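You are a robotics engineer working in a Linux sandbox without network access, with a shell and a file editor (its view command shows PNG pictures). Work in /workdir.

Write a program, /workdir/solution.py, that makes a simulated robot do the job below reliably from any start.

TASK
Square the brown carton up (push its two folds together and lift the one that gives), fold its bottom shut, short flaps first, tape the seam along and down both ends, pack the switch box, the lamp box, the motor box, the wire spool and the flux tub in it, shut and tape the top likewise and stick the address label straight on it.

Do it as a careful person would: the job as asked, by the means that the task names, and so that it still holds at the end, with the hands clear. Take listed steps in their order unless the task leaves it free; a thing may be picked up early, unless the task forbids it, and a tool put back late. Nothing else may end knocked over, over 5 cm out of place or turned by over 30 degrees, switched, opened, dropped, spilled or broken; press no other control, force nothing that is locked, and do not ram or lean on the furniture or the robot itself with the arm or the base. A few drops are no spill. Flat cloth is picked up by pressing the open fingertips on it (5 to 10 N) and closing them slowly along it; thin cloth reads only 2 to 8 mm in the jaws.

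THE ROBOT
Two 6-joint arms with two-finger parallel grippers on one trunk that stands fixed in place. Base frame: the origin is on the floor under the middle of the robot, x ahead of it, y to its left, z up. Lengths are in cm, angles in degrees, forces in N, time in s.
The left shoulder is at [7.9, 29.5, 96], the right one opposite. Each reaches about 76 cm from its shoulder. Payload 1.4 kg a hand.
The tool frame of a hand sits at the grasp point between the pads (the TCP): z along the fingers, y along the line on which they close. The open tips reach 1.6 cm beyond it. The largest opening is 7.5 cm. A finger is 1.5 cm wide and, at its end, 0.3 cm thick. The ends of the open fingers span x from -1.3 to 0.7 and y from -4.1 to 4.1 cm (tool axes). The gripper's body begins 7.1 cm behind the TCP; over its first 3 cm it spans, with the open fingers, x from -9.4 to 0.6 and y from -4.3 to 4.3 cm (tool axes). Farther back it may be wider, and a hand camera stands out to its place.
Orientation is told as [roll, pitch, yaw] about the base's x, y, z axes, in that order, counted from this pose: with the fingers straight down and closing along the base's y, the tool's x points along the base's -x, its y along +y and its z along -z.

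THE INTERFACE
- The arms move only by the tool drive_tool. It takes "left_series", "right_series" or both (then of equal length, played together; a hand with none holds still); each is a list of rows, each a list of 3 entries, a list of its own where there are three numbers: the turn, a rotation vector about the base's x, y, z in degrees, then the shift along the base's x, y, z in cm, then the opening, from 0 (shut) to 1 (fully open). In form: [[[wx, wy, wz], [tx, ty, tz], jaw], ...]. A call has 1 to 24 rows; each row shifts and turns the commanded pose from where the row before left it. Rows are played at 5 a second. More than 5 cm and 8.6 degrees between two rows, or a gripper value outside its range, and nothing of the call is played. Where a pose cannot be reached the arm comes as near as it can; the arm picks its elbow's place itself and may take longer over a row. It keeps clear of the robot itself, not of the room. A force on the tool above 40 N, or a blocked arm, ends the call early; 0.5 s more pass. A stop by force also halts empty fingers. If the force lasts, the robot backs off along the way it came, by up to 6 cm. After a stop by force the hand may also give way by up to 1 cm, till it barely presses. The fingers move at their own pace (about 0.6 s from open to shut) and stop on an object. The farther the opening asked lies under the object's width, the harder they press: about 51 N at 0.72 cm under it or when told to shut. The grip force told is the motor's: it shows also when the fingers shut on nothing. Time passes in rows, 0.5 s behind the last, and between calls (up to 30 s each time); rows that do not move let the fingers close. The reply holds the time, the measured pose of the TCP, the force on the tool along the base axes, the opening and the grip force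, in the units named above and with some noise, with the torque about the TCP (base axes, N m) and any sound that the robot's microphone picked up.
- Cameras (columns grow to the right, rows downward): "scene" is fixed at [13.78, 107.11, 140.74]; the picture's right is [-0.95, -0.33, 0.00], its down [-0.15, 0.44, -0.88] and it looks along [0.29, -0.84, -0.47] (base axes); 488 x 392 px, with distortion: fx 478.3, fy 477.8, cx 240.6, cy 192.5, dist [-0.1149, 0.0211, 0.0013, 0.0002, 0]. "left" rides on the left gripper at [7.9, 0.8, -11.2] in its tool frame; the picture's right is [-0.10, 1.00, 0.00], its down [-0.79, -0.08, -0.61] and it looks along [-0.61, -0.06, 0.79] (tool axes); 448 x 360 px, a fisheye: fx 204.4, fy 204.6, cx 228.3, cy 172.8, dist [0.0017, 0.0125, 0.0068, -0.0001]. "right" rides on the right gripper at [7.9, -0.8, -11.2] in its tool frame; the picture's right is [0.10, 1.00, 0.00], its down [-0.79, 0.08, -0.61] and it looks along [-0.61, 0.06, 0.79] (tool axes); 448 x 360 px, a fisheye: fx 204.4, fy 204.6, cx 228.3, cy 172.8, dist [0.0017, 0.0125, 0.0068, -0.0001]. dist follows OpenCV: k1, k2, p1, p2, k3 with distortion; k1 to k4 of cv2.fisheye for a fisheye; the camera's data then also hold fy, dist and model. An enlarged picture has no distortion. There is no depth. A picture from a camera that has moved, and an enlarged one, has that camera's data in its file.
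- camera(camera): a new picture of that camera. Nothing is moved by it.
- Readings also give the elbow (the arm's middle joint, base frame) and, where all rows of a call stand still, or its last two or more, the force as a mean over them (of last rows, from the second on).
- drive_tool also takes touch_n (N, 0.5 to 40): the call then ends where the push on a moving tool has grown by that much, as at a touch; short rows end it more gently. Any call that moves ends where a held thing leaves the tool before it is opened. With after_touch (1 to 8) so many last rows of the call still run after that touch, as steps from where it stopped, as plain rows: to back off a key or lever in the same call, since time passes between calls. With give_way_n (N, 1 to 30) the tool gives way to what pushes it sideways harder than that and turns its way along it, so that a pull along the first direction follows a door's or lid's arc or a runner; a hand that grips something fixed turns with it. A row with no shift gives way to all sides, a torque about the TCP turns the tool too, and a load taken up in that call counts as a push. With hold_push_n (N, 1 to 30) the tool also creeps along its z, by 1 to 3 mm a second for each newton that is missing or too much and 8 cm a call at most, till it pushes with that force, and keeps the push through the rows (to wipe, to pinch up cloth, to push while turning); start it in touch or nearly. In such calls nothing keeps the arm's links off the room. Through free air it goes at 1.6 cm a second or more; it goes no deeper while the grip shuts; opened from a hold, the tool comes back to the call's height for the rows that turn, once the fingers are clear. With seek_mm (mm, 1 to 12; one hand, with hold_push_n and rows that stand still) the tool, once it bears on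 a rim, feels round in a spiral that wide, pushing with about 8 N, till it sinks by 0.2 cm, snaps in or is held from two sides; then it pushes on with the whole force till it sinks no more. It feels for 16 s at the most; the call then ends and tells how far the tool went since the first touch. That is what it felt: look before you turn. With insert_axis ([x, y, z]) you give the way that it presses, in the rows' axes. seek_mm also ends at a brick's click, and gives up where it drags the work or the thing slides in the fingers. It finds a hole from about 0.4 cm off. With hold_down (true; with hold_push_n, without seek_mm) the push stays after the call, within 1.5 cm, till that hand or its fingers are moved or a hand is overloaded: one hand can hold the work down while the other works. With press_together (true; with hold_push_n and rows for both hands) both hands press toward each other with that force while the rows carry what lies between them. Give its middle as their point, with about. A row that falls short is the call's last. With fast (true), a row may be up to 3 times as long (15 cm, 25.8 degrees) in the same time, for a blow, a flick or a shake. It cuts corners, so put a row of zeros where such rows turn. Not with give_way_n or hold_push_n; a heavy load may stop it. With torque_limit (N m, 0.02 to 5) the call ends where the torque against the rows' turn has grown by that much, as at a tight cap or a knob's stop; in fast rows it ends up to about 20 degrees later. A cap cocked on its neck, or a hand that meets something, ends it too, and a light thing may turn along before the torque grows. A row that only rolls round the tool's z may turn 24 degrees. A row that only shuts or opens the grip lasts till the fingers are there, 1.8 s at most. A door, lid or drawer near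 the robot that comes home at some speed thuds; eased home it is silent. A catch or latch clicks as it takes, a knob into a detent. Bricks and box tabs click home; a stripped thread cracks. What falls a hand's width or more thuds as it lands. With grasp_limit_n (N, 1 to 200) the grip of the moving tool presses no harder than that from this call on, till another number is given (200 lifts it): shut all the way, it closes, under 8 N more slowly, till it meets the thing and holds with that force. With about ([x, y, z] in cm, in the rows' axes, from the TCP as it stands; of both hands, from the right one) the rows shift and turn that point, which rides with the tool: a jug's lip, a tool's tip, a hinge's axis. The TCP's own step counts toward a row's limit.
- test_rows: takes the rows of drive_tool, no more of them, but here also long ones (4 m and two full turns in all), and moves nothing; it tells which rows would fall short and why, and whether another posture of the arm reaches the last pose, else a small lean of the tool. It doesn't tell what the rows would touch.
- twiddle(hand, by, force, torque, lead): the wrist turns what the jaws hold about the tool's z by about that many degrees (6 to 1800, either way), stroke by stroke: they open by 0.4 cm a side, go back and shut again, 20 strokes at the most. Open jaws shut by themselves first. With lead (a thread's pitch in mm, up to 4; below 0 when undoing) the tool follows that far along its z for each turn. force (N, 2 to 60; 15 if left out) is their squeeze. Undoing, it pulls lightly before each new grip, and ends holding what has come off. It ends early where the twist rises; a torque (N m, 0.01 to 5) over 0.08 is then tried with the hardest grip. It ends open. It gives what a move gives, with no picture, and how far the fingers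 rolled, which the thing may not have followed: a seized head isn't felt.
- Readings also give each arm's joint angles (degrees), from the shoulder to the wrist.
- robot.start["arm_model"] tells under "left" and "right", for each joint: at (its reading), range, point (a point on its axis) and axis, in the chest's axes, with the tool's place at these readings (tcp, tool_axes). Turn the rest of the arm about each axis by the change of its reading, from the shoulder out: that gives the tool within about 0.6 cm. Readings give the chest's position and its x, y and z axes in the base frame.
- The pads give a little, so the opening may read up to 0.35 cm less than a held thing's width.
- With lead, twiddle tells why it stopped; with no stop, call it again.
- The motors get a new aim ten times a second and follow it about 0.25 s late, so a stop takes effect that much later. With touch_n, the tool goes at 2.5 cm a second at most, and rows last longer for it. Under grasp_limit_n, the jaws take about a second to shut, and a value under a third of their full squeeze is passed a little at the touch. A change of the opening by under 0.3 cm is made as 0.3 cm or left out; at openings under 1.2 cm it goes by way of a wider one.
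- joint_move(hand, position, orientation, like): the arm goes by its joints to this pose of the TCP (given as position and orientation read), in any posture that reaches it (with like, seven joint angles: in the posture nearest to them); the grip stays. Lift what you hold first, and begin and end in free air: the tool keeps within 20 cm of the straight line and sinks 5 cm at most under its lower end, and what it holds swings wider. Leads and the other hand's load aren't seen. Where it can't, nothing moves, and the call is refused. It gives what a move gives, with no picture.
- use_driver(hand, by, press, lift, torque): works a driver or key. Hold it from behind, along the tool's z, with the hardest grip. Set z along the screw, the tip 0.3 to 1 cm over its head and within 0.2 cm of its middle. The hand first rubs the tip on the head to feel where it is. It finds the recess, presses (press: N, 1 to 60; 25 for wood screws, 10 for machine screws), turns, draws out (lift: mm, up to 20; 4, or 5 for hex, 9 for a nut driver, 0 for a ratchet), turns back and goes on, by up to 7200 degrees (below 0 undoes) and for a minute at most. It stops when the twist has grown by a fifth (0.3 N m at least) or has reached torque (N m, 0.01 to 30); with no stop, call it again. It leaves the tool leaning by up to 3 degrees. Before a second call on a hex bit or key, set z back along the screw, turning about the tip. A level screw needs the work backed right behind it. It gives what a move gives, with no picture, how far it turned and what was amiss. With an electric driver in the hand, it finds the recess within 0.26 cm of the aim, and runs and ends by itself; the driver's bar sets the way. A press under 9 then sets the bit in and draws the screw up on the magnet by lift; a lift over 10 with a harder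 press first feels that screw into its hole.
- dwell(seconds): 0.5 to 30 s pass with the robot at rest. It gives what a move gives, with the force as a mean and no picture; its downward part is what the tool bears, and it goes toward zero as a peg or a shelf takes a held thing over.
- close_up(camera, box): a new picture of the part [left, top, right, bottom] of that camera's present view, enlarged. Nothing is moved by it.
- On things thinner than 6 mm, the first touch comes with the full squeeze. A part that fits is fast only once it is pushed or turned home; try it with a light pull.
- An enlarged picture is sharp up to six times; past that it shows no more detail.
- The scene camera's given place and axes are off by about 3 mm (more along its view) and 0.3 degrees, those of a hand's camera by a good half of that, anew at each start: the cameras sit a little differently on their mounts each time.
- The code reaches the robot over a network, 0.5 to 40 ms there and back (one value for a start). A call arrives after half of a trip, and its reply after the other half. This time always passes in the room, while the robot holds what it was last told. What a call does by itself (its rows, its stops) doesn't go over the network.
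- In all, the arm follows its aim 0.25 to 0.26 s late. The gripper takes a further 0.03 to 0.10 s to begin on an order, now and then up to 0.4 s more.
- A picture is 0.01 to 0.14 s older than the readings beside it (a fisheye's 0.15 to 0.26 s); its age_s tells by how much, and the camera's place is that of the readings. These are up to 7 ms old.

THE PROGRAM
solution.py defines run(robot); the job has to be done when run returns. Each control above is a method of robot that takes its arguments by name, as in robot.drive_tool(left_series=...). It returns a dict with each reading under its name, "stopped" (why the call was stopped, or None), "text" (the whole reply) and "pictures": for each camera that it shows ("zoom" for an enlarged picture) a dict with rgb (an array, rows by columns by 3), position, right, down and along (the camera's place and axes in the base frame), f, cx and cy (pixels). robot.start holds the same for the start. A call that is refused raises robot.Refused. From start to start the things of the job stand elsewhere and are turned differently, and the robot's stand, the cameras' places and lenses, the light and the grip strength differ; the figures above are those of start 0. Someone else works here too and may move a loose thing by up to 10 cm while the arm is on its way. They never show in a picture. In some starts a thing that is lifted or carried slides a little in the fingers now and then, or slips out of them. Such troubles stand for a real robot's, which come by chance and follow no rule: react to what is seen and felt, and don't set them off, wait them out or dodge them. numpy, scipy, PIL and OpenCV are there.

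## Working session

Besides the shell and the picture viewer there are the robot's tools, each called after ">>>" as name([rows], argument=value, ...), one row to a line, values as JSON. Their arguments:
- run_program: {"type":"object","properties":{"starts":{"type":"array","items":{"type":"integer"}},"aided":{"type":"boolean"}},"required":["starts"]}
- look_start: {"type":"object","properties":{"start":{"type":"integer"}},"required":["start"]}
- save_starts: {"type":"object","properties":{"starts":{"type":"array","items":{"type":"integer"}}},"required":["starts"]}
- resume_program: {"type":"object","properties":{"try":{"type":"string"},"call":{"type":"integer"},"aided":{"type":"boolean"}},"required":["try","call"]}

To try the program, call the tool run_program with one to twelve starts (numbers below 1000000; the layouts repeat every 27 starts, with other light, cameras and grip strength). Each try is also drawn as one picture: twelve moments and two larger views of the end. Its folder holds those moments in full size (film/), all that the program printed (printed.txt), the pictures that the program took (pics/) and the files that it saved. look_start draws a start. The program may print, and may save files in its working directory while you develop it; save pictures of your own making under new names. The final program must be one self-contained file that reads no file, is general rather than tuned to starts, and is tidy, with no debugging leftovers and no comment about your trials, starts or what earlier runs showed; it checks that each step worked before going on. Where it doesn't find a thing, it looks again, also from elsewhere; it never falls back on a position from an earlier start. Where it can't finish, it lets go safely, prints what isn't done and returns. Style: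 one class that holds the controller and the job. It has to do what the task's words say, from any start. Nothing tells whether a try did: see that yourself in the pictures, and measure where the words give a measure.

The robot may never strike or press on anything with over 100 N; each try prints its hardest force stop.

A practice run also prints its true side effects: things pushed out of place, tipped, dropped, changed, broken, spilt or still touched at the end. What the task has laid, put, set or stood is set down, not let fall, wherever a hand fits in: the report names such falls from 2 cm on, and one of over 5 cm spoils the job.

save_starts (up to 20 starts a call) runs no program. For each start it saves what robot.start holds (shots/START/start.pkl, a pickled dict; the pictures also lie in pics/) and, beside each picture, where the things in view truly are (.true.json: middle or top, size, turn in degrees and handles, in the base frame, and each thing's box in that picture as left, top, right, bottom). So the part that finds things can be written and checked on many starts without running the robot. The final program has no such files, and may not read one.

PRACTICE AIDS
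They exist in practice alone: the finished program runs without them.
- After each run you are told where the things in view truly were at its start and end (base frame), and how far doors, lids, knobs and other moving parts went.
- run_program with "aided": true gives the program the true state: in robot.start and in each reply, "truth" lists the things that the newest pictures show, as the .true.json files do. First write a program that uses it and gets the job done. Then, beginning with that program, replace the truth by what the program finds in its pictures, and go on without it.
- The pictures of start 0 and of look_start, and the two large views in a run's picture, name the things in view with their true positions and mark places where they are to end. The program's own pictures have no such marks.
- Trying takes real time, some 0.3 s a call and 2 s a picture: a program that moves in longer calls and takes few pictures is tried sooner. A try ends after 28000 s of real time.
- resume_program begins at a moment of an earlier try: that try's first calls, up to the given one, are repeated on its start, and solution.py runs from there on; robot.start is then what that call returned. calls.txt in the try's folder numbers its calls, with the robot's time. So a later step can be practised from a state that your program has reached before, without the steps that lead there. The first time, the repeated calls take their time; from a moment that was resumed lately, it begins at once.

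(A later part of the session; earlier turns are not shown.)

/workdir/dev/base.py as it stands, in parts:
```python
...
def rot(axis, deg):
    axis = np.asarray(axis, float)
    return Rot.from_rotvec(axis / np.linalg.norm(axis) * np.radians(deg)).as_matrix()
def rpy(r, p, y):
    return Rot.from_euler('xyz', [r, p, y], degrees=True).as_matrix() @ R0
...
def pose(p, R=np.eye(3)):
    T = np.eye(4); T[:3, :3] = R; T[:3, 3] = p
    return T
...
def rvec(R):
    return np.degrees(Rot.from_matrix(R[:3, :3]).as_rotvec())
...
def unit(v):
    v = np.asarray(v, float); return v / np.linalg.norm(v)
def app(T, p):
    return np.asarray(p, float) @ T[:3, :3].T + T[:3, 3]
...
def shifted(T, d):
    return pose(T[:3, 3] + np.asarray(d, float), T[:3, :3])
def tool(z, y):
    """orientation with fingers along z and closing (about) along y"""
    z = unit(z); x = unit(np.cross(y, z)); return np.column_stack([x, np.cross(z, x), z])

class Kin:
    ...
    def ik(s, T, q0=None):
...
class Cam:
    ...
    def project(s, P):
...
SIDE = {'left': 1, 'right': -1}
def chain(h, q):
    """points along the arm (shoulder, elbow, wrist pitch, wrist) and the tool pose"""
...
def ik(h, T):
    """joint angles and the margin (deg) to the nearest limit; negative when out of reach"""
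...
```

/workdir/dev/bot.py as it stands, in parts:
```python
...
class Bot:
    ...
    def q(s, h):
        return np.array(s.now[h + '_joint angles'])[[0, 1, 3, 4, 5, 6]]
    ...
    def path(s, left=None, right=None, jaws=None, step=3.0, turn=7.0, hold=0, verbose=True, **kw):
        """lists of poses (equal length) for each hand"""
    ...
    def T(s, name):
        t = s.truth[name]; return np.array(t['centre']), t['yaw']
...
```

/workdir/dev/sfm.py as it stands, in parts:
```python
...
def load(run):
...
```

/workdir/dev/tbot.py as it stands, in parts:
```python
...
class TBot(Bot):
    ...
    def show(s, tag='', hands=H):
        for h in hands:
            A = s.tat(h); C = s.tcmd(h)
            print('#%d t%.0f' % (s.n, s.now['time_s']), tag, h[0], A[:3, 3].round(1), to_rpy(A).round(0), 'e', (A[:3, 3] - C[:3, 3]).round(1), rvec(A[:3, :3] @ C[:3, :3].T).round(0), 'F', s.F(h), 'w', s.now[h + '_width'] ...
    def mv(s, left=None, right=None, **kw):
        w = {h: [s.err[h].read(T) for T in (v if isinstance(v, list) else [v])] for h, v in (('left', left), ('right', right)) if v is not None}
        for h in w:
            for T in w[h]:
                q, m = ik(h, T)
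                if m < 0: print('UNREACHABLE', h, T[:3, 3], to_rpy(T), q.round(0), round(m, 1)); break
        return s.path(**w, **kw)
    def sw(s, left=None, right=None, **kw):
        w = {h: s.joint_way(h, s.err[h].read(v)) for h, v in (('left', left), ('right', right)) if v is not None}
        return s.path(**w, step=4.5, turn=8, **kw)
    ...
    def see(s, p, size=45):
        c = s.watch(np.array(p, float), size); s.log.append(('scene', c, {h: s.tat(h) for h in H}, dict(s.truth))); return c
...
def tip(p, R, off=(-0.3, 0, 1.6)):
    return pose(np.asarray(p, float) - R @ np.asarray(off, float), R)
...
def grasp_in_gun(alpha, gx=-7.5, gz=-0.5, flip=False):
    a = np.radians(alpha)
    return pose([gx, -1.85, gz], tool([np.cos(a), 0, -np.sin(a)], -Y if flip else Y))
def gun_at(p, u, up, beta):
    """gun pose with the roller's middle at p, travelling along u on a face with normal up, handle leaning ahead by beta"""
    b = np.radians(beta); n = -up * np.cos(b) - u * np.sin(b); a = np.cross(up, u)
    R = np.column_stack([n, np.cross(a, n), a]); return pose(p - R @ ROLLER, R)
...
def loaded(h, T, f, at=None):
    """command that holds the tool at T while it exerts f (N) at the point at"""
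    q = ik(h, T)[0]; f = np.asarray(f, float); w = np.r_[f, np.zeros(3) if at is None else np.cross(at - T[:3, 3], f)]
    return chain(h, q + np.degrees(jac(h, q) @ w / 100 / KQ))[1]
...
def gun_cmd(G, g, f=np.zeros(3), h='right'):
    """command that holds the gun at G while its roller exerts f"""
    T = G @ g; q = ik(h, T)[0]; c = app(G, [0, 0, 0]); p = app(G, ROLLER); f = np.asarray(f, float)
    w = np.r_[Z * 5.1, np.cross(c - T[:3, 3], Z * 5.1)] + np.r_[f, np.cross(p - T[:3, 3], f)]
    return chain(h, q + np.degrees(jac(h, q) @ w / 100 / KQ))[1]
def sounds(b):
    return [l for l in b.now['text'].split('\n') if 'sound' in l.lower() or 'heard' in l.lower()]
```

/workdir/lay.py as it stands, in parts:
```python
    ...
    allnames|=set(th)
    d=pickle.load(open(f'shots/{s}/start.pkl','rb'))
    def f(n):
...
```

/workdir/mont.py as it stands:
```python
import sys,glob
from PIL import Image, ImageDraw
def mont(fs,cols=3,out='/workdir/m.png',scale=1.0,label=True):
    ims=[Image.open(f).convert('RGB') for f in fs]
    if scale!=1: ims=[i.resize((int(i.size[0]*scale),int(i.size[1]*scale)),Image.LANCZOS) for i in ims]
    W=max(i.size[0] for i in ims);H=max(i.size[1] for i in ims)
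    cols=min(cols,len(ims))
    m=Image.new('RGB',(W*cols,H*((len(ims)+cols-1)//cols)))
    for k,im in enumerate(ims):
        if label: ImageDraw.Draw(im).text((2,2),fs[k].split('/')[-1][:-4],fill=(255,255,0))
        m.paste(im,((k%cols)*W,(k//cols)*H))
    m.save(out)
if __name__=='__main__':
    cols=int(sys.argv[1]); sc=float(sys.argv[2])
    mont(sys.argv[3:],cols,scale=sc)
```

>>> resume_program(try="010_start12", call=22, aided=true)

```text
start 12: the program ran to its end; ended at 76 s after 15 calls; force stops 0; side effects: parcel gun is still touched; picture: runs/030_start12/film.png
truly, at the start (base frame, cm): brown carton middle [48.1, 15.9, 74.2], turned -91.0 degrees; switch box middle [49.5, 40.5, 75.6], turned -87.0 degrees; brown carton inside top [43.2, 15.9, 81.8], turned -91.0 degrees; lamp box middle [58.0, 44.3, 75.7], turned 2.0 degrees; motor box middle [57.5, 36.7, 76.1], turned -3.0 degrees; wire spool middle [42.0, 44.5, 75.8], turned 90.0 degrees; flux tub middle [42.2, 36.5, 76.3], turned -90.0 degrees; address label middle [57.8, -33.7, 81.5], turned -87.0 degrees; brown carton back bottom flap middle [38.5, 1.0, 75.1], turned to 0.0 degrees (shut 90.0, open 0.0); brown carton front bottom flap middle [38.8, 16.0, 74.2], turned to 0.0 degrees (shut 90.0, open 0.0); brown carton back wall middle [47.9, 0.9, 75.1], turned to 178.0 degrees (shut 90.0, open 0.0); brown carton left bottom flap middle [39.2, 19.0, 74.8], turned to 0.0 degrees (shut 90.0, open 0.0); order tray middle [50.0, 40.5, 74.6], turned -90.0 degrees; brown carton left wall middle [48.2, 18.9, 74.8], turned to 2.0 degrees (shut 90.0, open 0.0); blue tape gun middle [48.9, -16.9, 76.9], turned 1.0 degrees; brown carton back top flap middle [57.3, 0.7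, 75.1], turned to 0.0 degrees (shut 90.0, open 0.0)
truly, at the end (base frame, cm): brown carton middle [48.1, 15.9, 74.2], turned -91.0 degrees; switch box middle [49.5, 40.5, 75.6], turned -87.0 degrees; brown carton inside top [43.2, 15.9, 81.8], turned -91.0 degrees; lamp box middle [58.0, 44.3, 75.7], turned 2.0 degrees; motor box middle [57.5, 36.7, 76.1], turned -3.0 degrees; wire spool middle [42.0, 44.5, 75.8], turned 90.0 degrees; flux tub middle [42.2, 36.5, 76.3], turned -90.0 degrees; address label middle [57.8, -33.8, 81.5], turned -86.0 degrees; blue tape gun middle [29.8, 19.2, 93.5], turned -3.0 degrees; order tray middle [50.0, 40.5, 74.6], turned -90.0 degrees; brown carton left wall middle [48.2, 18.9, 74.8], turned to 2.0 degrees (shut 90.0, open 0.0); brown carton left bottom flap middle [39.2, 19.0, 74.8], turned to 0.2 degrees (shut 90.0, open 0.0); brown carton front bottom flap middle [38.8, 16.0, 74.2], turned to 0.0 degrees (shut 90.0, open 0.0); brown carton left top flap middle [57.2, 18.8, 74.8], turned to 0.0 degrees (shut 90.0, open 0.0); brown carton front top flap middle [57.5, 15.7, 74.2], turned to 0.0 degrees (shut 90.0, open 0.0); brown carton back bottom flap middle [38.5, 1.0, 75.1], turned to 0.0 degrees (shut 90.0, open 0.0)
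truly, parts that move: brown carton back bottom flap turns from 90 (shut) to 0 (open) degrees: 0 at the start, 0 to 0 on the way, 0 at the end; brown carton front bottom flap turns from 90 (shut) to 0 (open) degrees: 0 at the start, 0 to 0 on the way, 0 at the end; brown carton back wall turns from 90 (shut) to 0 (open) degrees: 178 at the start, 178 to 178 on the way, 178 at the end; brown carton left bottom flap turns from 90 (shut) to 0 (open) degrees: 0 at the start, 0 to 0.2 on the way, 0.2 at the end; brown carton left wall turns from 90 (shut) to 0 (open) degrees: 2 at the start, 2 to 2 on the way, 2 at the end; brown carton back top flap turns from 90 (shut) to 0 (open) degrees: 0 at the start, 0 to 0 on the way, 0 at the end; brown carton left top flap turns from 90 (shut) to 0 (open) degrees: 0 at the start, 0 to 0 on the way, 0 at the end; brown carton front top flap turns from 90 (shut) to 0 (open) degrees: 0 at the start, 0 to 0 on the way, 0 at the end
above [50.3 20.9 83.7] [-3.6 -4.2 -2.4] []
above [50.4 21.  80.8] [ 0.5 -0.2 -2.5] []
press [48.  18.2 76.3] [-0.8 -0.4  0.9] []
time_s: 63.8
left_position: [43.86, 34.4, 87.06]
left_orientation: [-4.7, -44.2, -81.0]
left_contact_force: [-0.4, 1.4, 0.2]
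left_mean force: [0.45, 0.02, -0.72]
left_wrist_torque: [0.01, 0.0, 0.01]
left_width: 7.51
left_gripper_force: 0.0
left_joint angles: [-18.8, 37.4, 0.0, 84.4, 73.8, 47.9, -107.7]
left_elbow: [23.1, 35.8, 117.0]
right_position: [36.39, 19.14, 92.43]
right_orientation: [-75.5, -41.9, 157.8]
right_contact_force: [-0.8, -0.4, 0.9]
right_mean force: [-0.89, -1.02, 9.25]
right_wrist_torque: [0.0, -0.2, -0.02]
right_width: 2.18
right_gripper_force: 53.8
right_joint angles: [55.3, 34.1, 0.0, 114.8, -47.4, 68.2, -51.6]
right_elbow: [15.61, -16.19, 117.81]
right joints allow a turn about the tool's z of: [170.0, -60.0]
chest position: [0.01, 0.0, 96.01]
chest axes: [[1.0, 0.0, 0.0], [0.0, 1.0, 0.0], [0.0, 0.0, 1.0]]
stops so far: 1
stopped in row 24 (right hand): the arm was
roll [48.  18.6 76.2] [-2.7 -2.9  0.8] []
lift [35.9 19.6 80.1] [ 0.9 -0.3 -4.8] []
{'name': 'blue tape gun', 'centre': [29.8, 19.2, 93.5], 'size': [30.7, 12.5, 5.8], 'yaw': -3.0, 'tilt': 88, 'foot_top_z': [78.0, 109.0], 'handles': [[22.1, 19.6, 99.0]]} [[ 0.69  0.73 -0.01 29.84]
 [-0.   -0.01 -1.   19.54]
 [-0.73  0.69 -0.01 93.79]
 [ 0.    0.    0.    1.  ]]
```

```bash
cd /workdir; P=runs/030_start12/pics; python3 mont.py 3 1.1 $(ls $P/*zoom.png | tail -3)
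```

```text
(no output)
```

View /workdir/m.png

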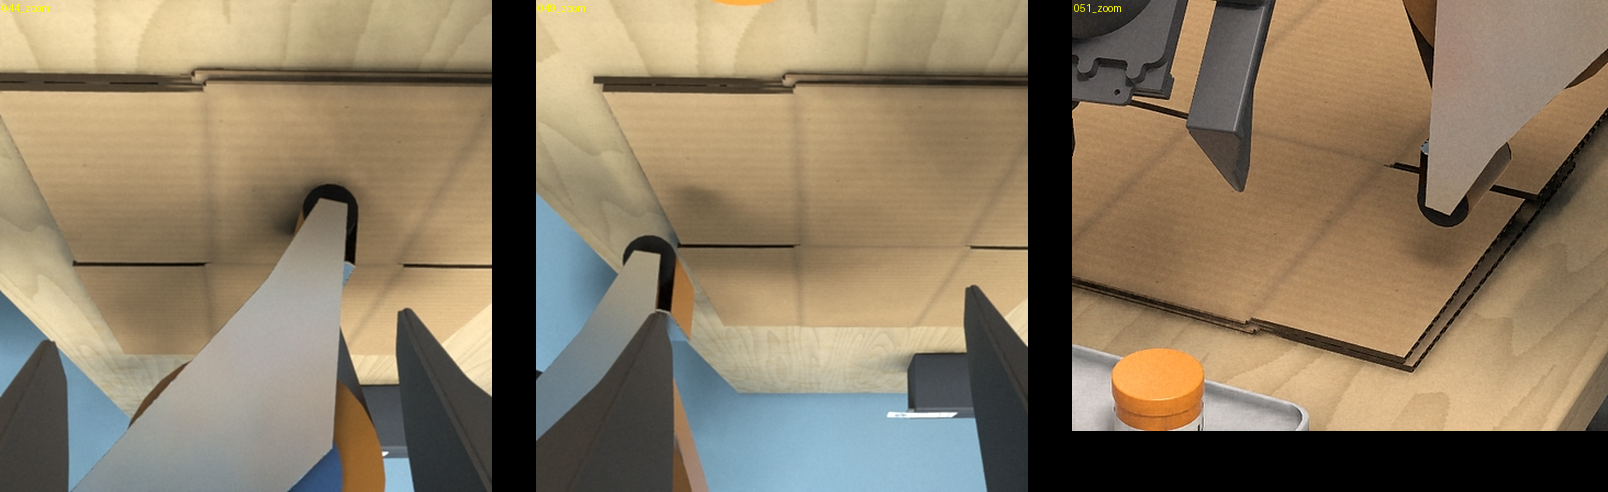

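```bash
cd /workdir; tail -15 runs/030_start12/calls.txt; grep -n "stopped in" -A2 runs/030_start12/printed.txt; grep -rn "blocked" runs/*/printed.txt | head; cat > t.py <<'EOF'
import sys; sys.path.insert(0,'/workdir/dev')
from tbot import *
g=grasp_in_gun(75,-6,flip=True)
u=rot(Z,179)@X; p0=np.array([48.5,18.9,76.3])
for F in (0,5,15):
    G=gun_at(p0,u,Z,45); C=gun_cmd(G,g,-Z*F); T=G@g
    print(F,(C[:3,3]-T[:3,3]).round(1),rvec(C[:3,:3]@T[:3,:3].T).round(1), ik('right',C)[0]-ik('right',T)[0])
EOF
python3 t.py
```

```text
23 47.9 s drive_tool
24 49.2 s drive_tool
25 51.3 s drive_tool
26 52.6 s drive_tool
27 58.0 s drive_tool
28 63.8 s drive_tool
29 69.6 s drive_tool
30 69.6 s camera
31 69.6 s close_up
32 75.0 s drive_tool
33 75.7 s drive_tool
34 75.7 s camera
35 75.7 s close_up
36 75.7 s camera
37 75.7 s close_up
27:stopped in row 24 (right hand): the arm was
28-roll [48.  18.6 76.2] [-2.7 -2.9  0.8] []
29-lift [35.9 19.6 80.1] [ 0.9 -0.3 -4.8] []
0 [0.9 1.  6.6] [ 8.7 -8.9  0.1] [ 0.   -2.15 -1.6  -7.51  0.09 -2.5 ]
5 [-0.3 -0.1 -0.6] [-0.5  2.3 -0. ] [ 0.    0.09  0.1   0.88 -0.3   1.73]
15 [ -4.7  -5.3 -13.1] [-19.2  24.4  -2.9] [ 0.    4.56  3.49 17.65 -1.09 10.2 ]
```

```bash
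cd /workdir; cat > t.py <<'EOF'
import sys; sys.path.insert(0,'/workdir/dev')
from tbot import *
def way(c,psi,top):
    u=rot(Z,psi)@X; c=np.array([c[0],c[1],top])
    return [gun_at(c+u*s+Z*z,u,Z,be) for s,z,be in ((-13,-5,-30),(-11,1.2,-30),(0,1.2,10),(11,1.2,62),(12.5,-5,62),(15,-5,35))]
res=[]
for h in H:
 for flip in (False,True):
  for al in (45,55,65,75,90,105):
    g=grasp_in_gun(al,-8,flip=flip)
    for psi in range(0,360,15):
        best=(-99,)
        for x in (38,42,46):
            for y in (-8,0,8,16):
                m=min(ik(h,G@g)[1] for top in (85.9,93.4) for G in way((x,y),psi,top))
                best=max(best,(round(m),x,y))
        if best[0]>0: print(h,flip,al,psi,best)
EOF
python3 t.py
```

```text
left True 55 60 (1, 38, 8)
left True 65 45 (15, 38, 0)
left True 65 60 (16, 42, 8)
left True 65 75 (15, 46, 16)
left True 75 30 (2, 38, -8)
left True 75 45 (22, 38, 0)
left True 75 60 (24, 46, 8)
left True 75 75 (24, 46, 16)
left True 75 90 (13, 38, 16)
left True 90 30 (24, 38, -8)
left True 90 45 (33, 42, -8)
left True 90 60 (28, 46, 8)
left True 90 75 (20, 46, 16)
left True 90 90 (7, 46, 16)
left True 105 30 (4, 46, -8)
left True 105 45 (15, 46, -8)
left True 105 60 (8, 46, 0)
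left True 105 75 (1, 46, 16)
right True 65 120 (15, 46, -8)
right True 65 135 (17, 38, 0)
right True 75 105 (6, 42, -8)
right True 75 120 (26, 46, -8)
right True 75 135 (24, 42, 0)
right True 75 150 (8, 38, 0)
right True 90 90 (4, 38, -8)
right True 90 105 (25, 46, -8)
right True 90 120 (30, 46, 0)
right True 90 135 (35, 42, 8)
right True 90 150 (23, 38, 16)
right True 90 165 (4, 38, 8)
right True 105 120 (6, 46, 8)
right True 105 135 (18, 46, 16)
right True 105 150 (18, 42, 16)
right True 105 165 (3, 38, 16)
```

```bash
cd /workdir; cat >> dev/base.py <<'EOF'
def hand_points(h, T, w=7.5):
    """points on the hand's and wrist's hull, base frame"""
    sg = SIDE[h]; P = []
    for s in (-1, 1):
        for x, z, t in ((.5, 1.85, .3), (-.8, 1.85, .3), (-2.6, 0, .5), (.6, -.7, .6), (-4, -1.9, 1), (-6, -3.9, 1.7), (.6, -3, 1.4), (-8, -5, 2.2), (-10.2, -5.8, 2.3), (.6, -5.5, 2.3), (-5, -5.5, 2.3)):
            P += [(x, s * w / 2, z), (x, s * (w / 2 + t), z)]
        P += [(x, s * 4.3, z) for x in (-9.4, -4.4, .6) for z in (-6.4, -8.6)]
    P += [(-4.4 + 2.9 * np.cos(a), 2.9 * np.sin(a), z) for a in np.arange(8) * np.pi / 4 for z in (-11, -15, -19)]
    P += [(x, y + sg, z) for x in (7.3, 9.9) for y in (-1.4, 1.4) for z in (-10.6, -13.4)] + [(3, sg, -11), (5, sg, -12)]
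    P = app(T, np.array(P)); q = ik(h, T)[0]; C, _ = chain(h, q); n = rot(Z, -sg * q[0]) @ Y; d = unit(C[3] - C[2]); o = np.cross(d, n)
    M = [C[3] + o * a + n * b + d * c for a in (3, 7) for b in (-2.9, 2.9) for c in (-4.4, 3.1)]
    return np.vstack([P, M])
EOF
cat > t.py <<'EOF'
import sys; sys.path.insert(0,'/workdir/dev')
from tbot import *
import pickle
d=pickle.load(open('shots/1/start.pkl','rb')); c=Cam(d['pictures']['scene']); im=cv2.resize(c.rgb,None,fx=3,fy=3,interpolation=cv2.INTER_CUBIC)
for h in H:
    T=pose(d[h+'_position'],rpy(*d[h+'_orientation']))
    for i,uv in enumerate(c.project(hand_points(h,T))): cv2.circle(im,tuple(int(v) for v in uv*3+1),2,(255,0,0) if i<90 else (0,255,0),-1)
cv2.imwrite('m.png',im[100:800,400:1300,::-1])
EOF
python3 t.py
```

```text
(no output)
```

View /workdir/m.png

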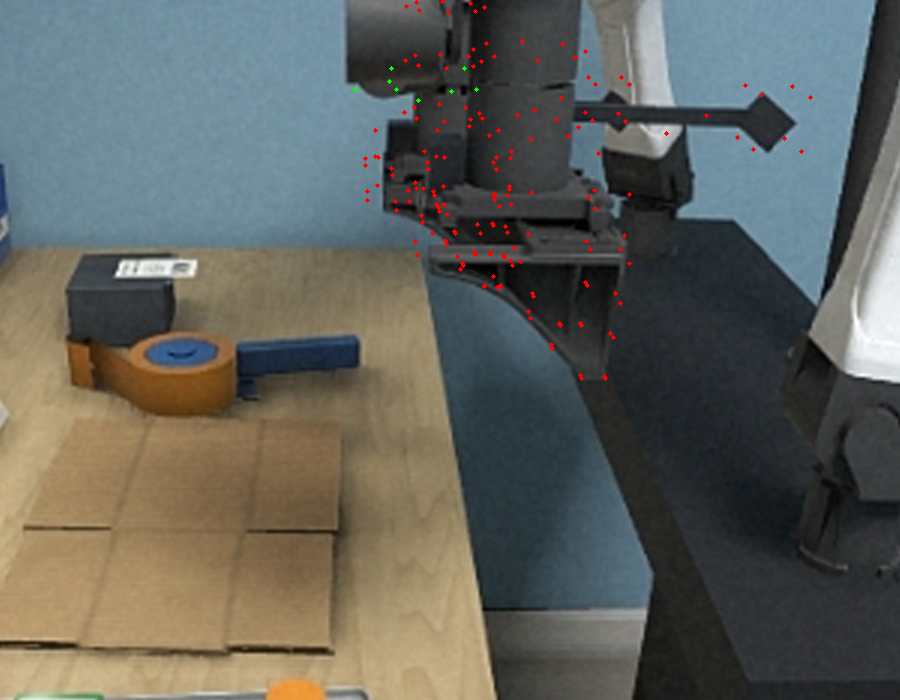

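```bash
cd /workdir; cat > t.py <<'EOF'
import sys; sys.path.insert(0,'/workdir/dev')
from tbot import *
import pickle
ims=[]
for s in (16,5,19,7):
    d=pickle.load(open(f'shots/{s}/start.pkl','rb')); c=Cam(d['pictures']['scene']); im=cv2.resize(c.rgb,None,fx=1.7,fy=1.7,interpolation=cv2.INTER_CUBIC)
    for h in H:
        T=pose(d[h+'_position'],rpy(*d[h+'_orientation']))
        for uv in c.project(chain(h,ik(h,T)[0])[0]): cv2.circle(im,tuple(int(v) for v in uv*1.7),3,(255,0,0),-1)
    for z in (80,90,100,110,120):
        for x in (0,10):
            uv=c.project(np.array([x,0,z*1.]))*1.7; cv2.circle(im,tuple(int(v) for v in uv),2,(0,255,0),-1); cv2.putText(im,f'{x},{z}',tuple(int(v) for v in uv),0,.35,(0,255,0))
    ims.append(im)
cv2.imwrite('m.png',np.vstack([np.hstack(ims[:2]),np.hstack(ims[2:])])[...,::-1])
EOF
python3 t.py
```

```text
(no output)
```

View /workdir/m.png

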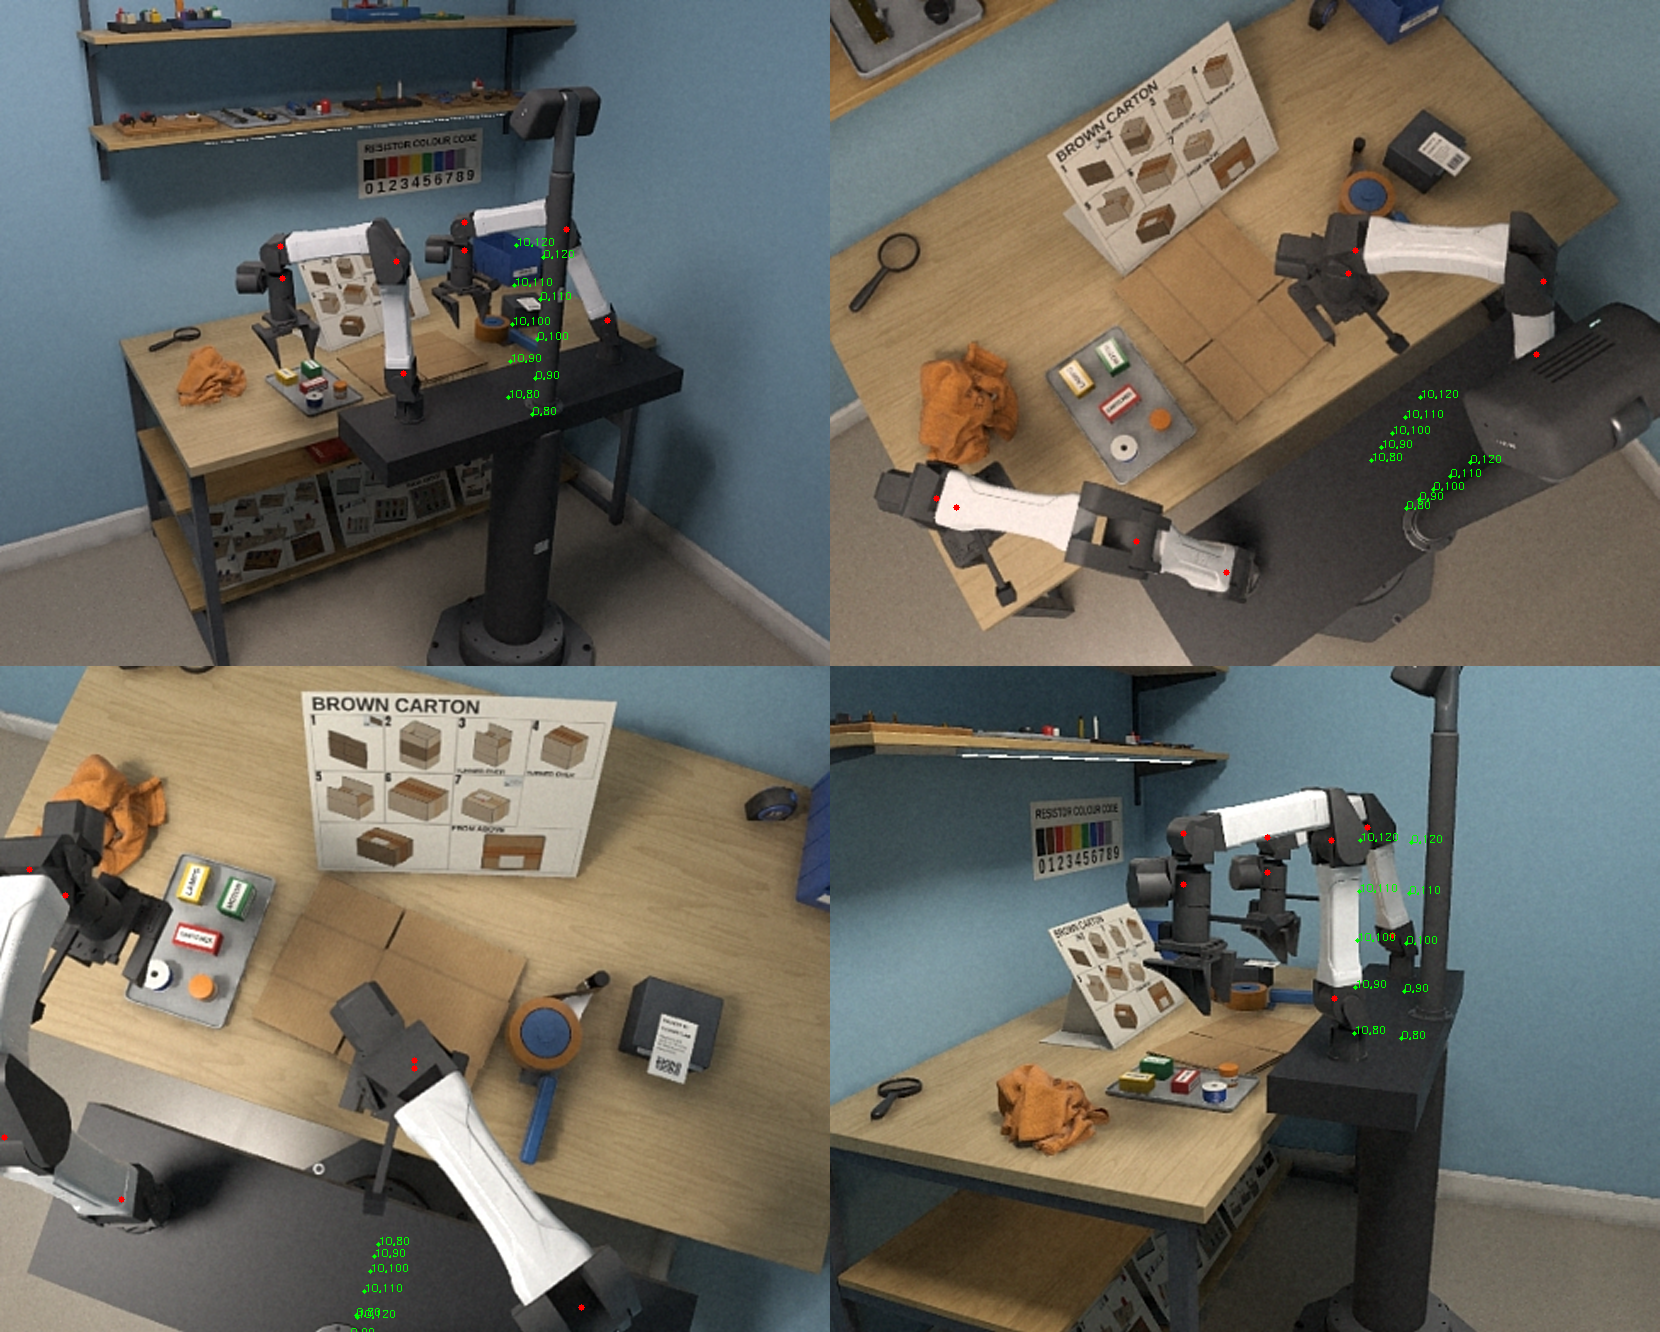

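```bash
cd /workdir; cat > t.py <<'EOF'
import sys; sys.path.insert(0,'/workdir/dev')
from tbot import *
def side_pose(h,p,al,pitch,flare,yaw=0):
    sg=SIDE[h]; a=np.radians(al); z=np.array([0,-sg*np.sin(a),-np.cos(a)]); R=tool(z,X)
    if (R[1,0]*-sg>0)==flare: R=tool(z,-X)
    R=rot(Z,yaw)@rot(Y,pitch)@R
    return tip(p,R,(-.15,0,1.85))
for h in H:
  for flare in (False,True):
    for al in (35,45,55,65,75):
        out=[]
        for p0 in (-90,-75,-60,-45):
            m=99; lo=99; gap=99
            for cx,cy in ((42,3),(46,8)):
              for (z0,z1) in ((81.6,87),(87,81.6),(81.6,80)):
                for s in np.linspace(0,1,5):
                    z=z0+(z1-z0)*s+4*np.sin(np.pi*s); p=np.array([cx,cy+SIDE[h]*10.7,z])
                    T=side_pose(h,p,al,p0+90*s,flare); m=min(m,ik(h,T)[1]); P=hand_points(h,T); lo=min(lo,P[:,2].min()-74)
                    gap=min(gap,((P[:,1]-p[1])*SIDE[h])[np.linalg.norm(P-p,axis=1)>5.5].min())
            out.append('%d: m%.0f lo%.1f g%.1f'%(p0,m,lo,gap))
        print(h,flare,al,' | '.join(out))
EOF
python3 t.py
```

```text
left False 35 -90: m-42 lo1.5 g-1.1 | -75: m-18 lo1.9 g-1.1 | -60: m-11 lo2.6 g-1.1 | -45: m-40 lo2.1 g-1.1
left False 45 -90: m-34 lo1.5 g1.7 | -75: m-12 lo1.3 g1.7 | -60: m-7 lo1.5 g1.7 | -45: m-31 lo0.5 g1.7
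left False 55 -90: m-27 lo1.5 g3.5 | -75: m-4 lo0.7 g3.5 | -60: m-5 lo-0.4 g3.5 | -45: m-23 lo-1.0 g3.5
left False 65 -90: m-19 lo0.1 g4.1 | -75: m4 lo-1.2 g4.1 | -60: m-4 lo-2.1 g4.1 | -45: m-19 lo-2.4 g4.1
left False 75 -90: m-11 lo-1.7 g4.5 | -75: m3 lo-3.0 g4.5 | -60: m-7 lo-3.7 g4.5 | -45: m-17 lo-3.7 g4.5
left True 35 -90: m-51 lo1.5 g-3.8 | -75: m-26 lo3.2 g-3.8 | -60: m-29 lo3.7 g-3.8 | -45: m-40 lo2.9 g-3.8
left True 45 -90: m-50 lo1.5 g-1.7 | -75: m-27 lo3.0 g-1.7 | -60: m-20 lo3.6 g-1.7 | -45: m-40 lo2.8 g-1.7
left True 55 -90: m-45 lo1.5 g0.5 | -75: m-23 lo2.7 g0.5 | -60: m-16 lo3.5 g0.5 | -45: m-41 lo2.8 g0.5
left True 65 -90: m-39 lo1.5 g1.8 | -75: m-17 lo1.7 g1.8 | -60: m-15 lo1.5 g1.8 | -45: m-43 lo1.6 g1.8
left True 75 -90: m-31 lo-0.5 g2.6 | -75: m-9 lo-0.9 g2.6 | -60: m-19 lo-0.8 g2.6 | -45: m-38 lo-0.3 g2.6
right False 35 -90: m-38 lo1.5 g-1.1 | -75: m-16 lo1.9 g-1.1 | -60: m0 lo2.6 g-1.1 | -45: m-30 lo2.1 g-1.1
right False 45 -90: m-32 lo1.5 g1.7 | -75: m-13 lo1.3 g1.7 | -60: m6 lo1.5 g1.7 | -45: m-14 lo0.5 g1.7
right False 55 -90: m-26 lo1.5 g3.5 | -75: m-8 lo0.7 g3.5 | -60: m5 lo-0.4 g3.5 | -45: m3 lo-1.0 g3.5
right False 65 -90: m-19 lo0.1 g4.1 | -75: m-3 lo-1.2 g4.1 | -60: m-1 lo-2.1 g4.1 | -45: m-1 lo-2.4 g4.1
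right False 75 -90: m-11 lo-1.7 g4.5 | -75: m-16 lo-3.0 g4.5 | -60: m-21 lo-3.7 g4.5 | -45: m-23 lo-3.7 g4.5
right True 35 -90: m-40 lo1.5 g-3.8 | -75: m-16 lo3.2 g-3.8 | -60: m-15 lo3.7 g-3.8 | -45: m-32 lo2.9 g-3.8
right True 45 -90: m-42 lo1.5 g-1.7 | -75: m-21 lo3.0 g-1.7 | -60: m-11 lo3.6 g-1.7 | -45: m-26 lo2.8 g-1.7
right True 55 -90: m-40 lo1.5 g0.5 | -75: m-21 lo2.7 g0.5 | -60: m5 lo3.5 g0.5 | -45: m-18 lo2.8 g0.5
right True 65 -90: m-36 lo1.5 g1.8 | -75: m-19 lo1.7 g1.8 | -60: m3 lo1.5 g1.8 | -45: m5 lo1.6 g1.8
right True 75 -90: m-30 lo-0.5 g2.6 | -75: m-16 lo-0.9 g2.6 | -60: m2 lo-0.8 g2.6 | -45: m9 lo-0.3 g2.6
```

```bash
cd /workdir; cat > t.py <<'EOF'
import sys; sys.path.insert(0,'/workdir/dev')
from tbot import *
def side_pose(h,p,al,phi,yaw):
    """al: 90 = square on the wall; <90 straight side leans to the wall"""
    sg=SIDE[h]; a=np.radians(al); z=np.array([0,-sg*np.sin(a),-np.cos(a)]); R=tool(z,X)
    if (R@[np.sin(a),0,0])@np.array([0,-sg*np.cos(a),np.sin(a)])*1>0: R=tool(z,-X)
    x=np.array([0,-sg*np.cos(a),np.sin(a)]); R=np.column_stack([x,np.cross(z,x),z])
    return tip(p,rot(Z,yaw)@rot(Y,phi)@R,(-.15,0,1.85))
# margin map
for h,yaw in (('right',0),('right',-20),('right',25),('left',0),('left',20)):
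  for z in (83,88):
    print(h,yaw,z,'   phi:',*['%7d'%p for p in range(-210,91,30)])
    for al in (45,60,75,90,105,120):
        out=[]
        for phi in range(-210,91,30):
            p=np.array([43,4,z])+rot(Z,yaw)@[0,SIDE[h]*10.7,0]; T=side_pose(h,p,al,phi,yaw); out.append('%4.0f/%-2.0f'%(ik(h,T)[1],hand_points(h,T)[:,2].min()-74))
        print('%20d'%al,*out)
EOF
python3 t.py
```

```text
right 0 83    phi:    -210    -180    -150    -120     -90     -60     -30       0      30      60      90
                  45  -70/-7  -75/-9  -67/-8  -54/-2  -28/3    17/3    14/5    13/7    15/5   -26/3   -64/3 
                  60  -89/-5  -75/-7  -62/-6  -44/-1  -18/3    18/1    15/2    12/4    14/2    -7/1   -48/2 
                  75  -87/-3  -68/-5  -50/-4  -30/0    -7/3    18/-0   10/-1    4/1     1/-1    8/-0  -32/2 
                  90   -6/0    -1/-1    3/-1    4/2     3/3    -2/-1  -32/-3  -62/-1  -32/-3  -16/-1  -15/3 
                 105   21/3    16/3    11/2     7/4   -64/2   -75/-2  -67/-4  -60/-3  -54/-4  -44/-2  -25/3 
                 120   38/6    31/7    24/6   -33/5   -65/3   -87/-3  -60/-6  -63/-8  -61/-6  -53/-3  -33/3 
right 0 88    phi:    -210    -180    -150    -120     -90     -60     -30       0      30      60      90
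                  45  -83/-2  -77/-4  -67/-3  -51/3   -19/8    20/8    14/10   13/12   14/10  -31/8   -70/7 
                  60  -90/-0  -75/-2  -60/-1  -40/4   -10/8    21/6    15/7    12/9    14/7   -12/6   -50/7 
                  75  -85/2   -65/0   -46/1   -25/5    -1/8    19/5    10/4     4/6     1/4     8/5   -36/7 
                  90    3/5     5/4     5/4     5/7     5/8    -2/4   -32/2   -62/4   -32/2   -10/4    -8/8 
                 105   21/8    16/8    11/7     1/9   -69/7   -81/2   -69/1   -61/2   -53/1   -40/3   -17/8 
                 120   39/11   31/12   21/11  -38/10  -70/8   -82/1   -65/-3  -66/-3  -61/-1  -51/2   -24/8 
right -20 83    phi:    -210    -180    -150    -120     -90     -60     -30       0      30      60      90
                  45  -88/-7  -80/-9  -75/-8  -66/-2  -44/3    -3/3   -11/5   -19/7   -21/5   -10/3   -31/2 
                  60  -81/-5  -74/-7  -67/-6  -57/-1  -40/3   -13/1   -11/2   -26/4   -38/2   -47/1   -20/2 
                  75  -58/-3  -57/-5  -51/-4  -42/0   -30/3   -17/-0  -17/-1  -40/1   -57/-1  -22/-0  -27/3 
                  90  -27/0   -21/-1  -18/-1  -17/2   -19/3   -22/-1  -32/-3  -62/-1  -36/-3  -38/-1  -37/3 
                 105    5/3    25/3    25/2    16/4    -8/3   -40/-2  -58/-4  -55/-3  -56/-4  -54/-2  -44/3 
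                 120   21/6    35/7    29/6    13/5   -42/2   -69/-3  -64/-6  -63/-8  -63/-6  -59/-3  -43/3 
right -20 88    phi:    -210    -180    -150    -120     -90     -60     -30       0      30      60      90
                  45  -89/-2  -81/-4  -75/-3  -64/3   -35/8     5/8   -11/10  -19/12  -21/10  -10/8   -35/7 
                  60  -79/-0  -73/-2  -65/-1  -52/4   -31/8     1/6   -11/7   -26/9   -38/7   -47/6   -24/7 
                  75  -53/2   -51/0   -45/1   -34/5   -22/8    -7/5   -17/4   -40/6   -57/4   -22/5   -19/8 
                  90  -15/5    -9/4    -7/4    -8/7   -11/8   -16/4   -32/2   -62/4   -32/2   -32/4   -28/8 
                 105   18/8    28/8    25/7    16/9    -1/8   -37/3   -58/1   -54/2   -55/1   -50/3   -35/8 
                 120   24/11   39/12   29/11   13/10  -44/7   -69/2   -65/-1  -65/-3  -64/-1  -57/2   -34/8 
right 25 83    phi:    -210    -180    -150    -120     -90     -60     -30       0      30      60      90
                  45  -81/-7  -61/-9  -52/-8  -42/-2   -1/3    30/3    37/5    10/7   -29/5   -48/3   -67/3 
                  60  -85/-5  -67/-7  -46/-6  -44/-1    9/3    15/1    24/2    -4/4   -32/2   -50/1   -66/3 
                  75  -90/-3  -82/-5  -72/-4  -65/0   -65/3    -2/-0  -16/-1  -28/1   -40/-1  -53/-0  -65/3 
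                  90  -68/0   -69/-1  -69/-1  -68/2   -66/3   -64/-1  -62/-3  -61/-1  -61/-3  -62/-1  -64/2 
                 105  -35/3   -32/3   -44/2   -55/4   -67/3   -78/-2  -96/-4  -86/-4  -77/-5  -88/-3  -41/2 
                 120    2/6     2/7   -34/6   -52/5   -67/3   -83/-3  -85/-6  -68/-8  -59/-6  -55/-3   -8/3 
right 25 88    phi:    -210    -180    -150    -120     -90     -60     -30       0      30      60      90
                  45  -76/-2  -56/-4  -57/-3  -40/3     5/8    30/8    37/10    3/12  -34/10  -53/8   -71/8 
                  60  -81/-0  -63/-2  -58/-1  -43/4    10/8    15/6    24/7   -11/9   -37/7   -54/6   -71/8 
                  75  -95/2   -77/0   -67/1   -61/5   -70/8    -5/5   -22/4   -33/6   -45/4   -58/5   -70/8 
                  90  -74/5   -74/4   -74/4   -73/7   -71/8   -68/4   -67/2   -66/4   -66/2   -67/4   -69/7 
                 105  -35/8   -38/8   -49/7   -60/9   -71/8   -82/3   -92/1   -82/-1  -72/-1  -91/2   -43/7 
                 120    2/11   -9/12  -39/11  -56/10  -71/8   -87/2   -81/-1  -64/-3  -66/-1  -55/2    -2/8 
left 0 83    phi:    -210    -180    -150    -120     -90     -60     -30       0      30      60      90
                  45  -79/-7  -84/-9  -77/-8  -61/-2  -30/3    23/3    30/5    30/7    11/5   -31/3   -64/3 
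                  60 -101/-5  -90/-7  -76/-6  -55/-1  -19/3    24/1    26/2    28/4    15/2   -18/1   -47/2 
                  75 -116/-3  -99/-5  -80/-4  -53/0    -8/3     8/-0   11/-1   14/1    15/-1  -10/-0  -32/2 
                  90  -32/0   -62/-1  -38/-1  -41/2   -42/2   -40/-1  -35/-3  -28/-2  -23/-3  -20/-1  -20/2 
                 105   12/3    13/3     8/2   -29/4   -64/2   -82/-3  -90/-6  -90/-5  -81/-4  -63/-2  -27/3 
                 120   29/6    28/7     8/6   -44/5   -65/3   -86/-3  -77/-8  -78/-8  -75/-6  -64/-3  -38/3 
left 0 88    phi:    -210    -180    -150    -120     -90     -60     -30       0      30      60      90
                  45  -91/-2  -86/-4  -77/-3  -59/3   -22/8    27/8    30/10   30/12    3/10  -36/8   -70/7 
                  60 -103/-0  -90/-2  -75/-1  -51/4   -11/8    24/6    26/7    28/9     8/7   -23/6   -49/7 
                  75 -114/2   -97/0   -78/1   -49/5    -1/8     8/5    11/4    14/6     9/4   -15/5   -35/7 
                  90  -33/5   -62/4   -42/4   -45/7   -45/7   -42/4   -36/2   -30/3   -26/2   -24/4   -25/7 
                 105   12/8    13/8     0/7   -34/9   -69/7   -87/1   -97/-1  -91/-0  -81/1   -61/3   -19/8 
                 120   29/11   28/12    0/11  -49/10  -70/8   -91/1   -73/-4  -82/-3  -76/-1  -63/2   -29/8 
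left 20 83    phi:    -210    -180    -150    -120     -90     -60     -30       0      30      60      90
                  45 -103/-7  -91/-9  -84/-8  -75/-2  -56/3   -11/3     2/5    -1/7     2/5    10/3   -31/2 
                  60 -103/-5  -89/-7  -77/-6  -65/-1  -45/3   -13/1     3/2    -5/4    -6/2     4/1   -19/2 
                  75  -84/-3  -74/-5  -62/-4  -48/0   -32/3   -13/-0   -4/-1  -20/1   -36/-1  -53/-0  -28/3 
                  90  -29/0   -23/-1  -19/-1  -18/2   -20/3   -23/-1  -32/-3  -62/-1  -39/-3  -42/-1  -41/3 
                 105   11/3    23/3    14/2     6/4    -9/3   -75/-2  -71/-4  -68/-3  -67/-4  -64/-2  -53/3 
                 120   15/6    34/7    24/6    14/5   -40/2   -98/-5  -82/-6  -76/-8  -74/-6  -71/-3  -59/3 
left 20 88    phi:    -210    -180    -150    -120     -90     -60     -30       0      30      60      90
                  45 -103/-2  -93/-4  -84/-3  -73/3   -47/8     6/8     2/10   -1/12    2/10    2/8   -34/7 
                  60 -101/-0  -88/-2  -76/-1  -61/4   -36/8     3/6     3/7    -5/9    -6/7     4/6   -24/7 
                  75  -81/2   -70/0   -57/1   -42/5   -23/8    -2/5    -4/4   -20/6   -36/4   -53/5   -20/8 
                  90  -17/5   -11/4    -8/4    -9/7   -12/8   -17/4   -32/2   -62/4   -34/2   -35/4   -32/8 
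                 105   15/8    23/8    14/7     6/9    -2/8   -74/3   -70/1   -68/2   -66/1   -61/3   -45/8 
                 120   18/11   37/12   24/11   14/10  -43/7  -100/0   -84/-1  -78/-3  -75/-1  -71/2   -51/8 
```

```bash
cd /workdir; cat > dev/job.py <<'EOF'
from tbot import *
def parts(b): return {t['name'].replace('brown carton','').strip(): t for t in b.now.get('truth', []) if t['name'].startswith('brown carton')}
def shear(b):
    w = [180 - v['now'] if 'back' in k else v['now'] for k, v in parts(b).items() if k.endswith('wall')]
    return w[0] if w else 90.0
def carton(b):
    """true pose of the wall box: x to the right wall, y to the front wall, z to the top"""
    t = parts(b); th = np.radians(shear(b)); A = []; B = []; s = np.array([np.cos(th), -np.sin(th), 0]) * 7.5
    mid = {'front': -s + Y * .17, 'back': s - Y * .17, 'left': -X * 10.67, 'right': X * 10.67}
    for k, v in t.items():
        w = k.split()
        if k == '': A.append(mid['front']); B.append(v['centre'])
        elif k.endswith('wall'):
            A.append(mid[w[0]]); B.append(v['centre'])
        elif k.endswith('flap'):
            A.append(mid[w[0]] + Z * (5.6 if w[0] in ('front', 'back') else 5.2) * (1 if w[1] == 'top' else -1)); B.append(v['pivot'])
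    A = np.array(A); B = np.array(B); R = Rot.align_vectors(B - B.mean(0), A - A.mean(0))[0].as_matrix()
    T = pose(B.mean(0) - R @ A.mean(0), R); e = np.abs(app(T, A) - B).max()
    if e > .3 or len(A) < 4: print('carton fit', len(A), e)
    return T
def report(b, tag=''):
    try:
        C = carton(b); s = '%s x%s z%s' % (C[:3, 3].round(1), C[:3, 0].round(2), C[:3, 2].round(2))
    except Exception as e: s = '?'
    print('#%d' % b.n, tag, s, 'w%.0f' % shear(b), ' '.join('%s=%.0f' % (''.join(w[0] for w in k.split()[:2]), v['now']) for k, v in sorted(parts(b).items()) if k.endswith('flap')), b.now['stopped'] or '', *sounds(b))
TIP = np.array([-.15, 0, 1.85])
def side_pose(h, p, al, phi, yaw):
    sg = SIDE[h]; a = np.radians(al); z = np.array([0, -sg * np.sin(a), -np.cos(a)]); x = np.array([0, -sg * np.cos(a), np.sin(a)])
    return tip(p, rot(Z, yaw) @ rot(Y, phi) @ np.column_stack([x, np.cross(z, x), z]), (.3, 0, 1.85))
def tumble(b, goal, F=6, up=1.0):
    C = carton(b); ax = C[:3, 0] * np.sign(C[1, 0]); yaw = np.degrees(np.arctan2(ax[1], ax[0])) - 90; c = C[:3, 3]
    def low(R): return max(np.abs(R[2, 1]) * 7.85 + np.abs(R[2, 2]) * e for e in [5.95 if (closed and R[2, 2] > 0) else 13.1])
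    closed = all(v['now'] > 70 for k, v in parts(b).items() if 'bottom' in k)
    def hands(s, gap, f, lift=0):
        yw = yaw * (1 - s); R = rot(Z, yw) @ rot(Y, 90 * s) @ rot(Z, -yaw); Rc = R @ C[:3, :3]
        p = np.r_[c[:2] * (1 - s) + np.array(goal) * s, 74 + low(Rc) + lift] + R @ Z * up; a = R @ ax
        L = side_pose('left', p + a * (10.85 + gap), 48, -62 + 90 * s, yw)
        Rr = tip(p - a * (10.85 + gap), rot(Z, yw) @ rot(Y, -50 + 55 * s) @ rpy(40, 0, 0), TIP)
        return loaded('left', L, -a * f, p + a * 10.85), loaded('right', Rr, a * f, p - a * 10.85)
    def go(*ks, **kw):
        w = [hands(*k) for k in ks]; b.mv(left=[a for a, _ in w], right=[a for _, a in w], verbose=False, **kw)
    L, R = hands(0, 3, 0); b.sw(left=shifted(L, [0, 3, 8]), right=shifted(R, [0, -3, 8]), jaws={'left': .85, 'right': 0}, verbose=False)
    go((0, 2.5, 0)); report(b, 'beside')
    go((0, 0, 0), (0, 0, F), step=1, hold=1); report(b, 'squeezed'); b.show()
    go(*[(s, 0, F, 1.2) for s in np.linspace(0, .5, 7)], step=1.5, turn=4); report(b, 'half'); b.see(c, 55)
    go(*[(s, 0, F, 1.2) for s in np.linspace(.5, 1, 7)[1:]], step=1.5, turn=4); report(b, 'turned')
    go((1, 0, F, -.5), step=.7, hold=1); report(b, 'down'); b.show()
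    go((1, 0, 0, -.3), (1, 3, 0), step=1); report(b, 'free')
    L, R = hands(1, 5, 0); b.mv(left=shifted(L, [-3, 0, 6]), right=shifted(R, [-3, 0, 6]), verbose=False)
EOF
cat > solution.py <<'EOF'
import sys; sys.path.insert(0,'/workdir/dev')
from job import *
def run(robot):
    b=TBot(robot,1); b.sw(left=pose([36,34,96],rpy(-20,-20,0)),verbose=False); b.see([42,8,80],60); report(b)
    tumble(b,(41,4)); b.see([42,4,86],55); report(b)
EOF
```

```text
(no output)
```

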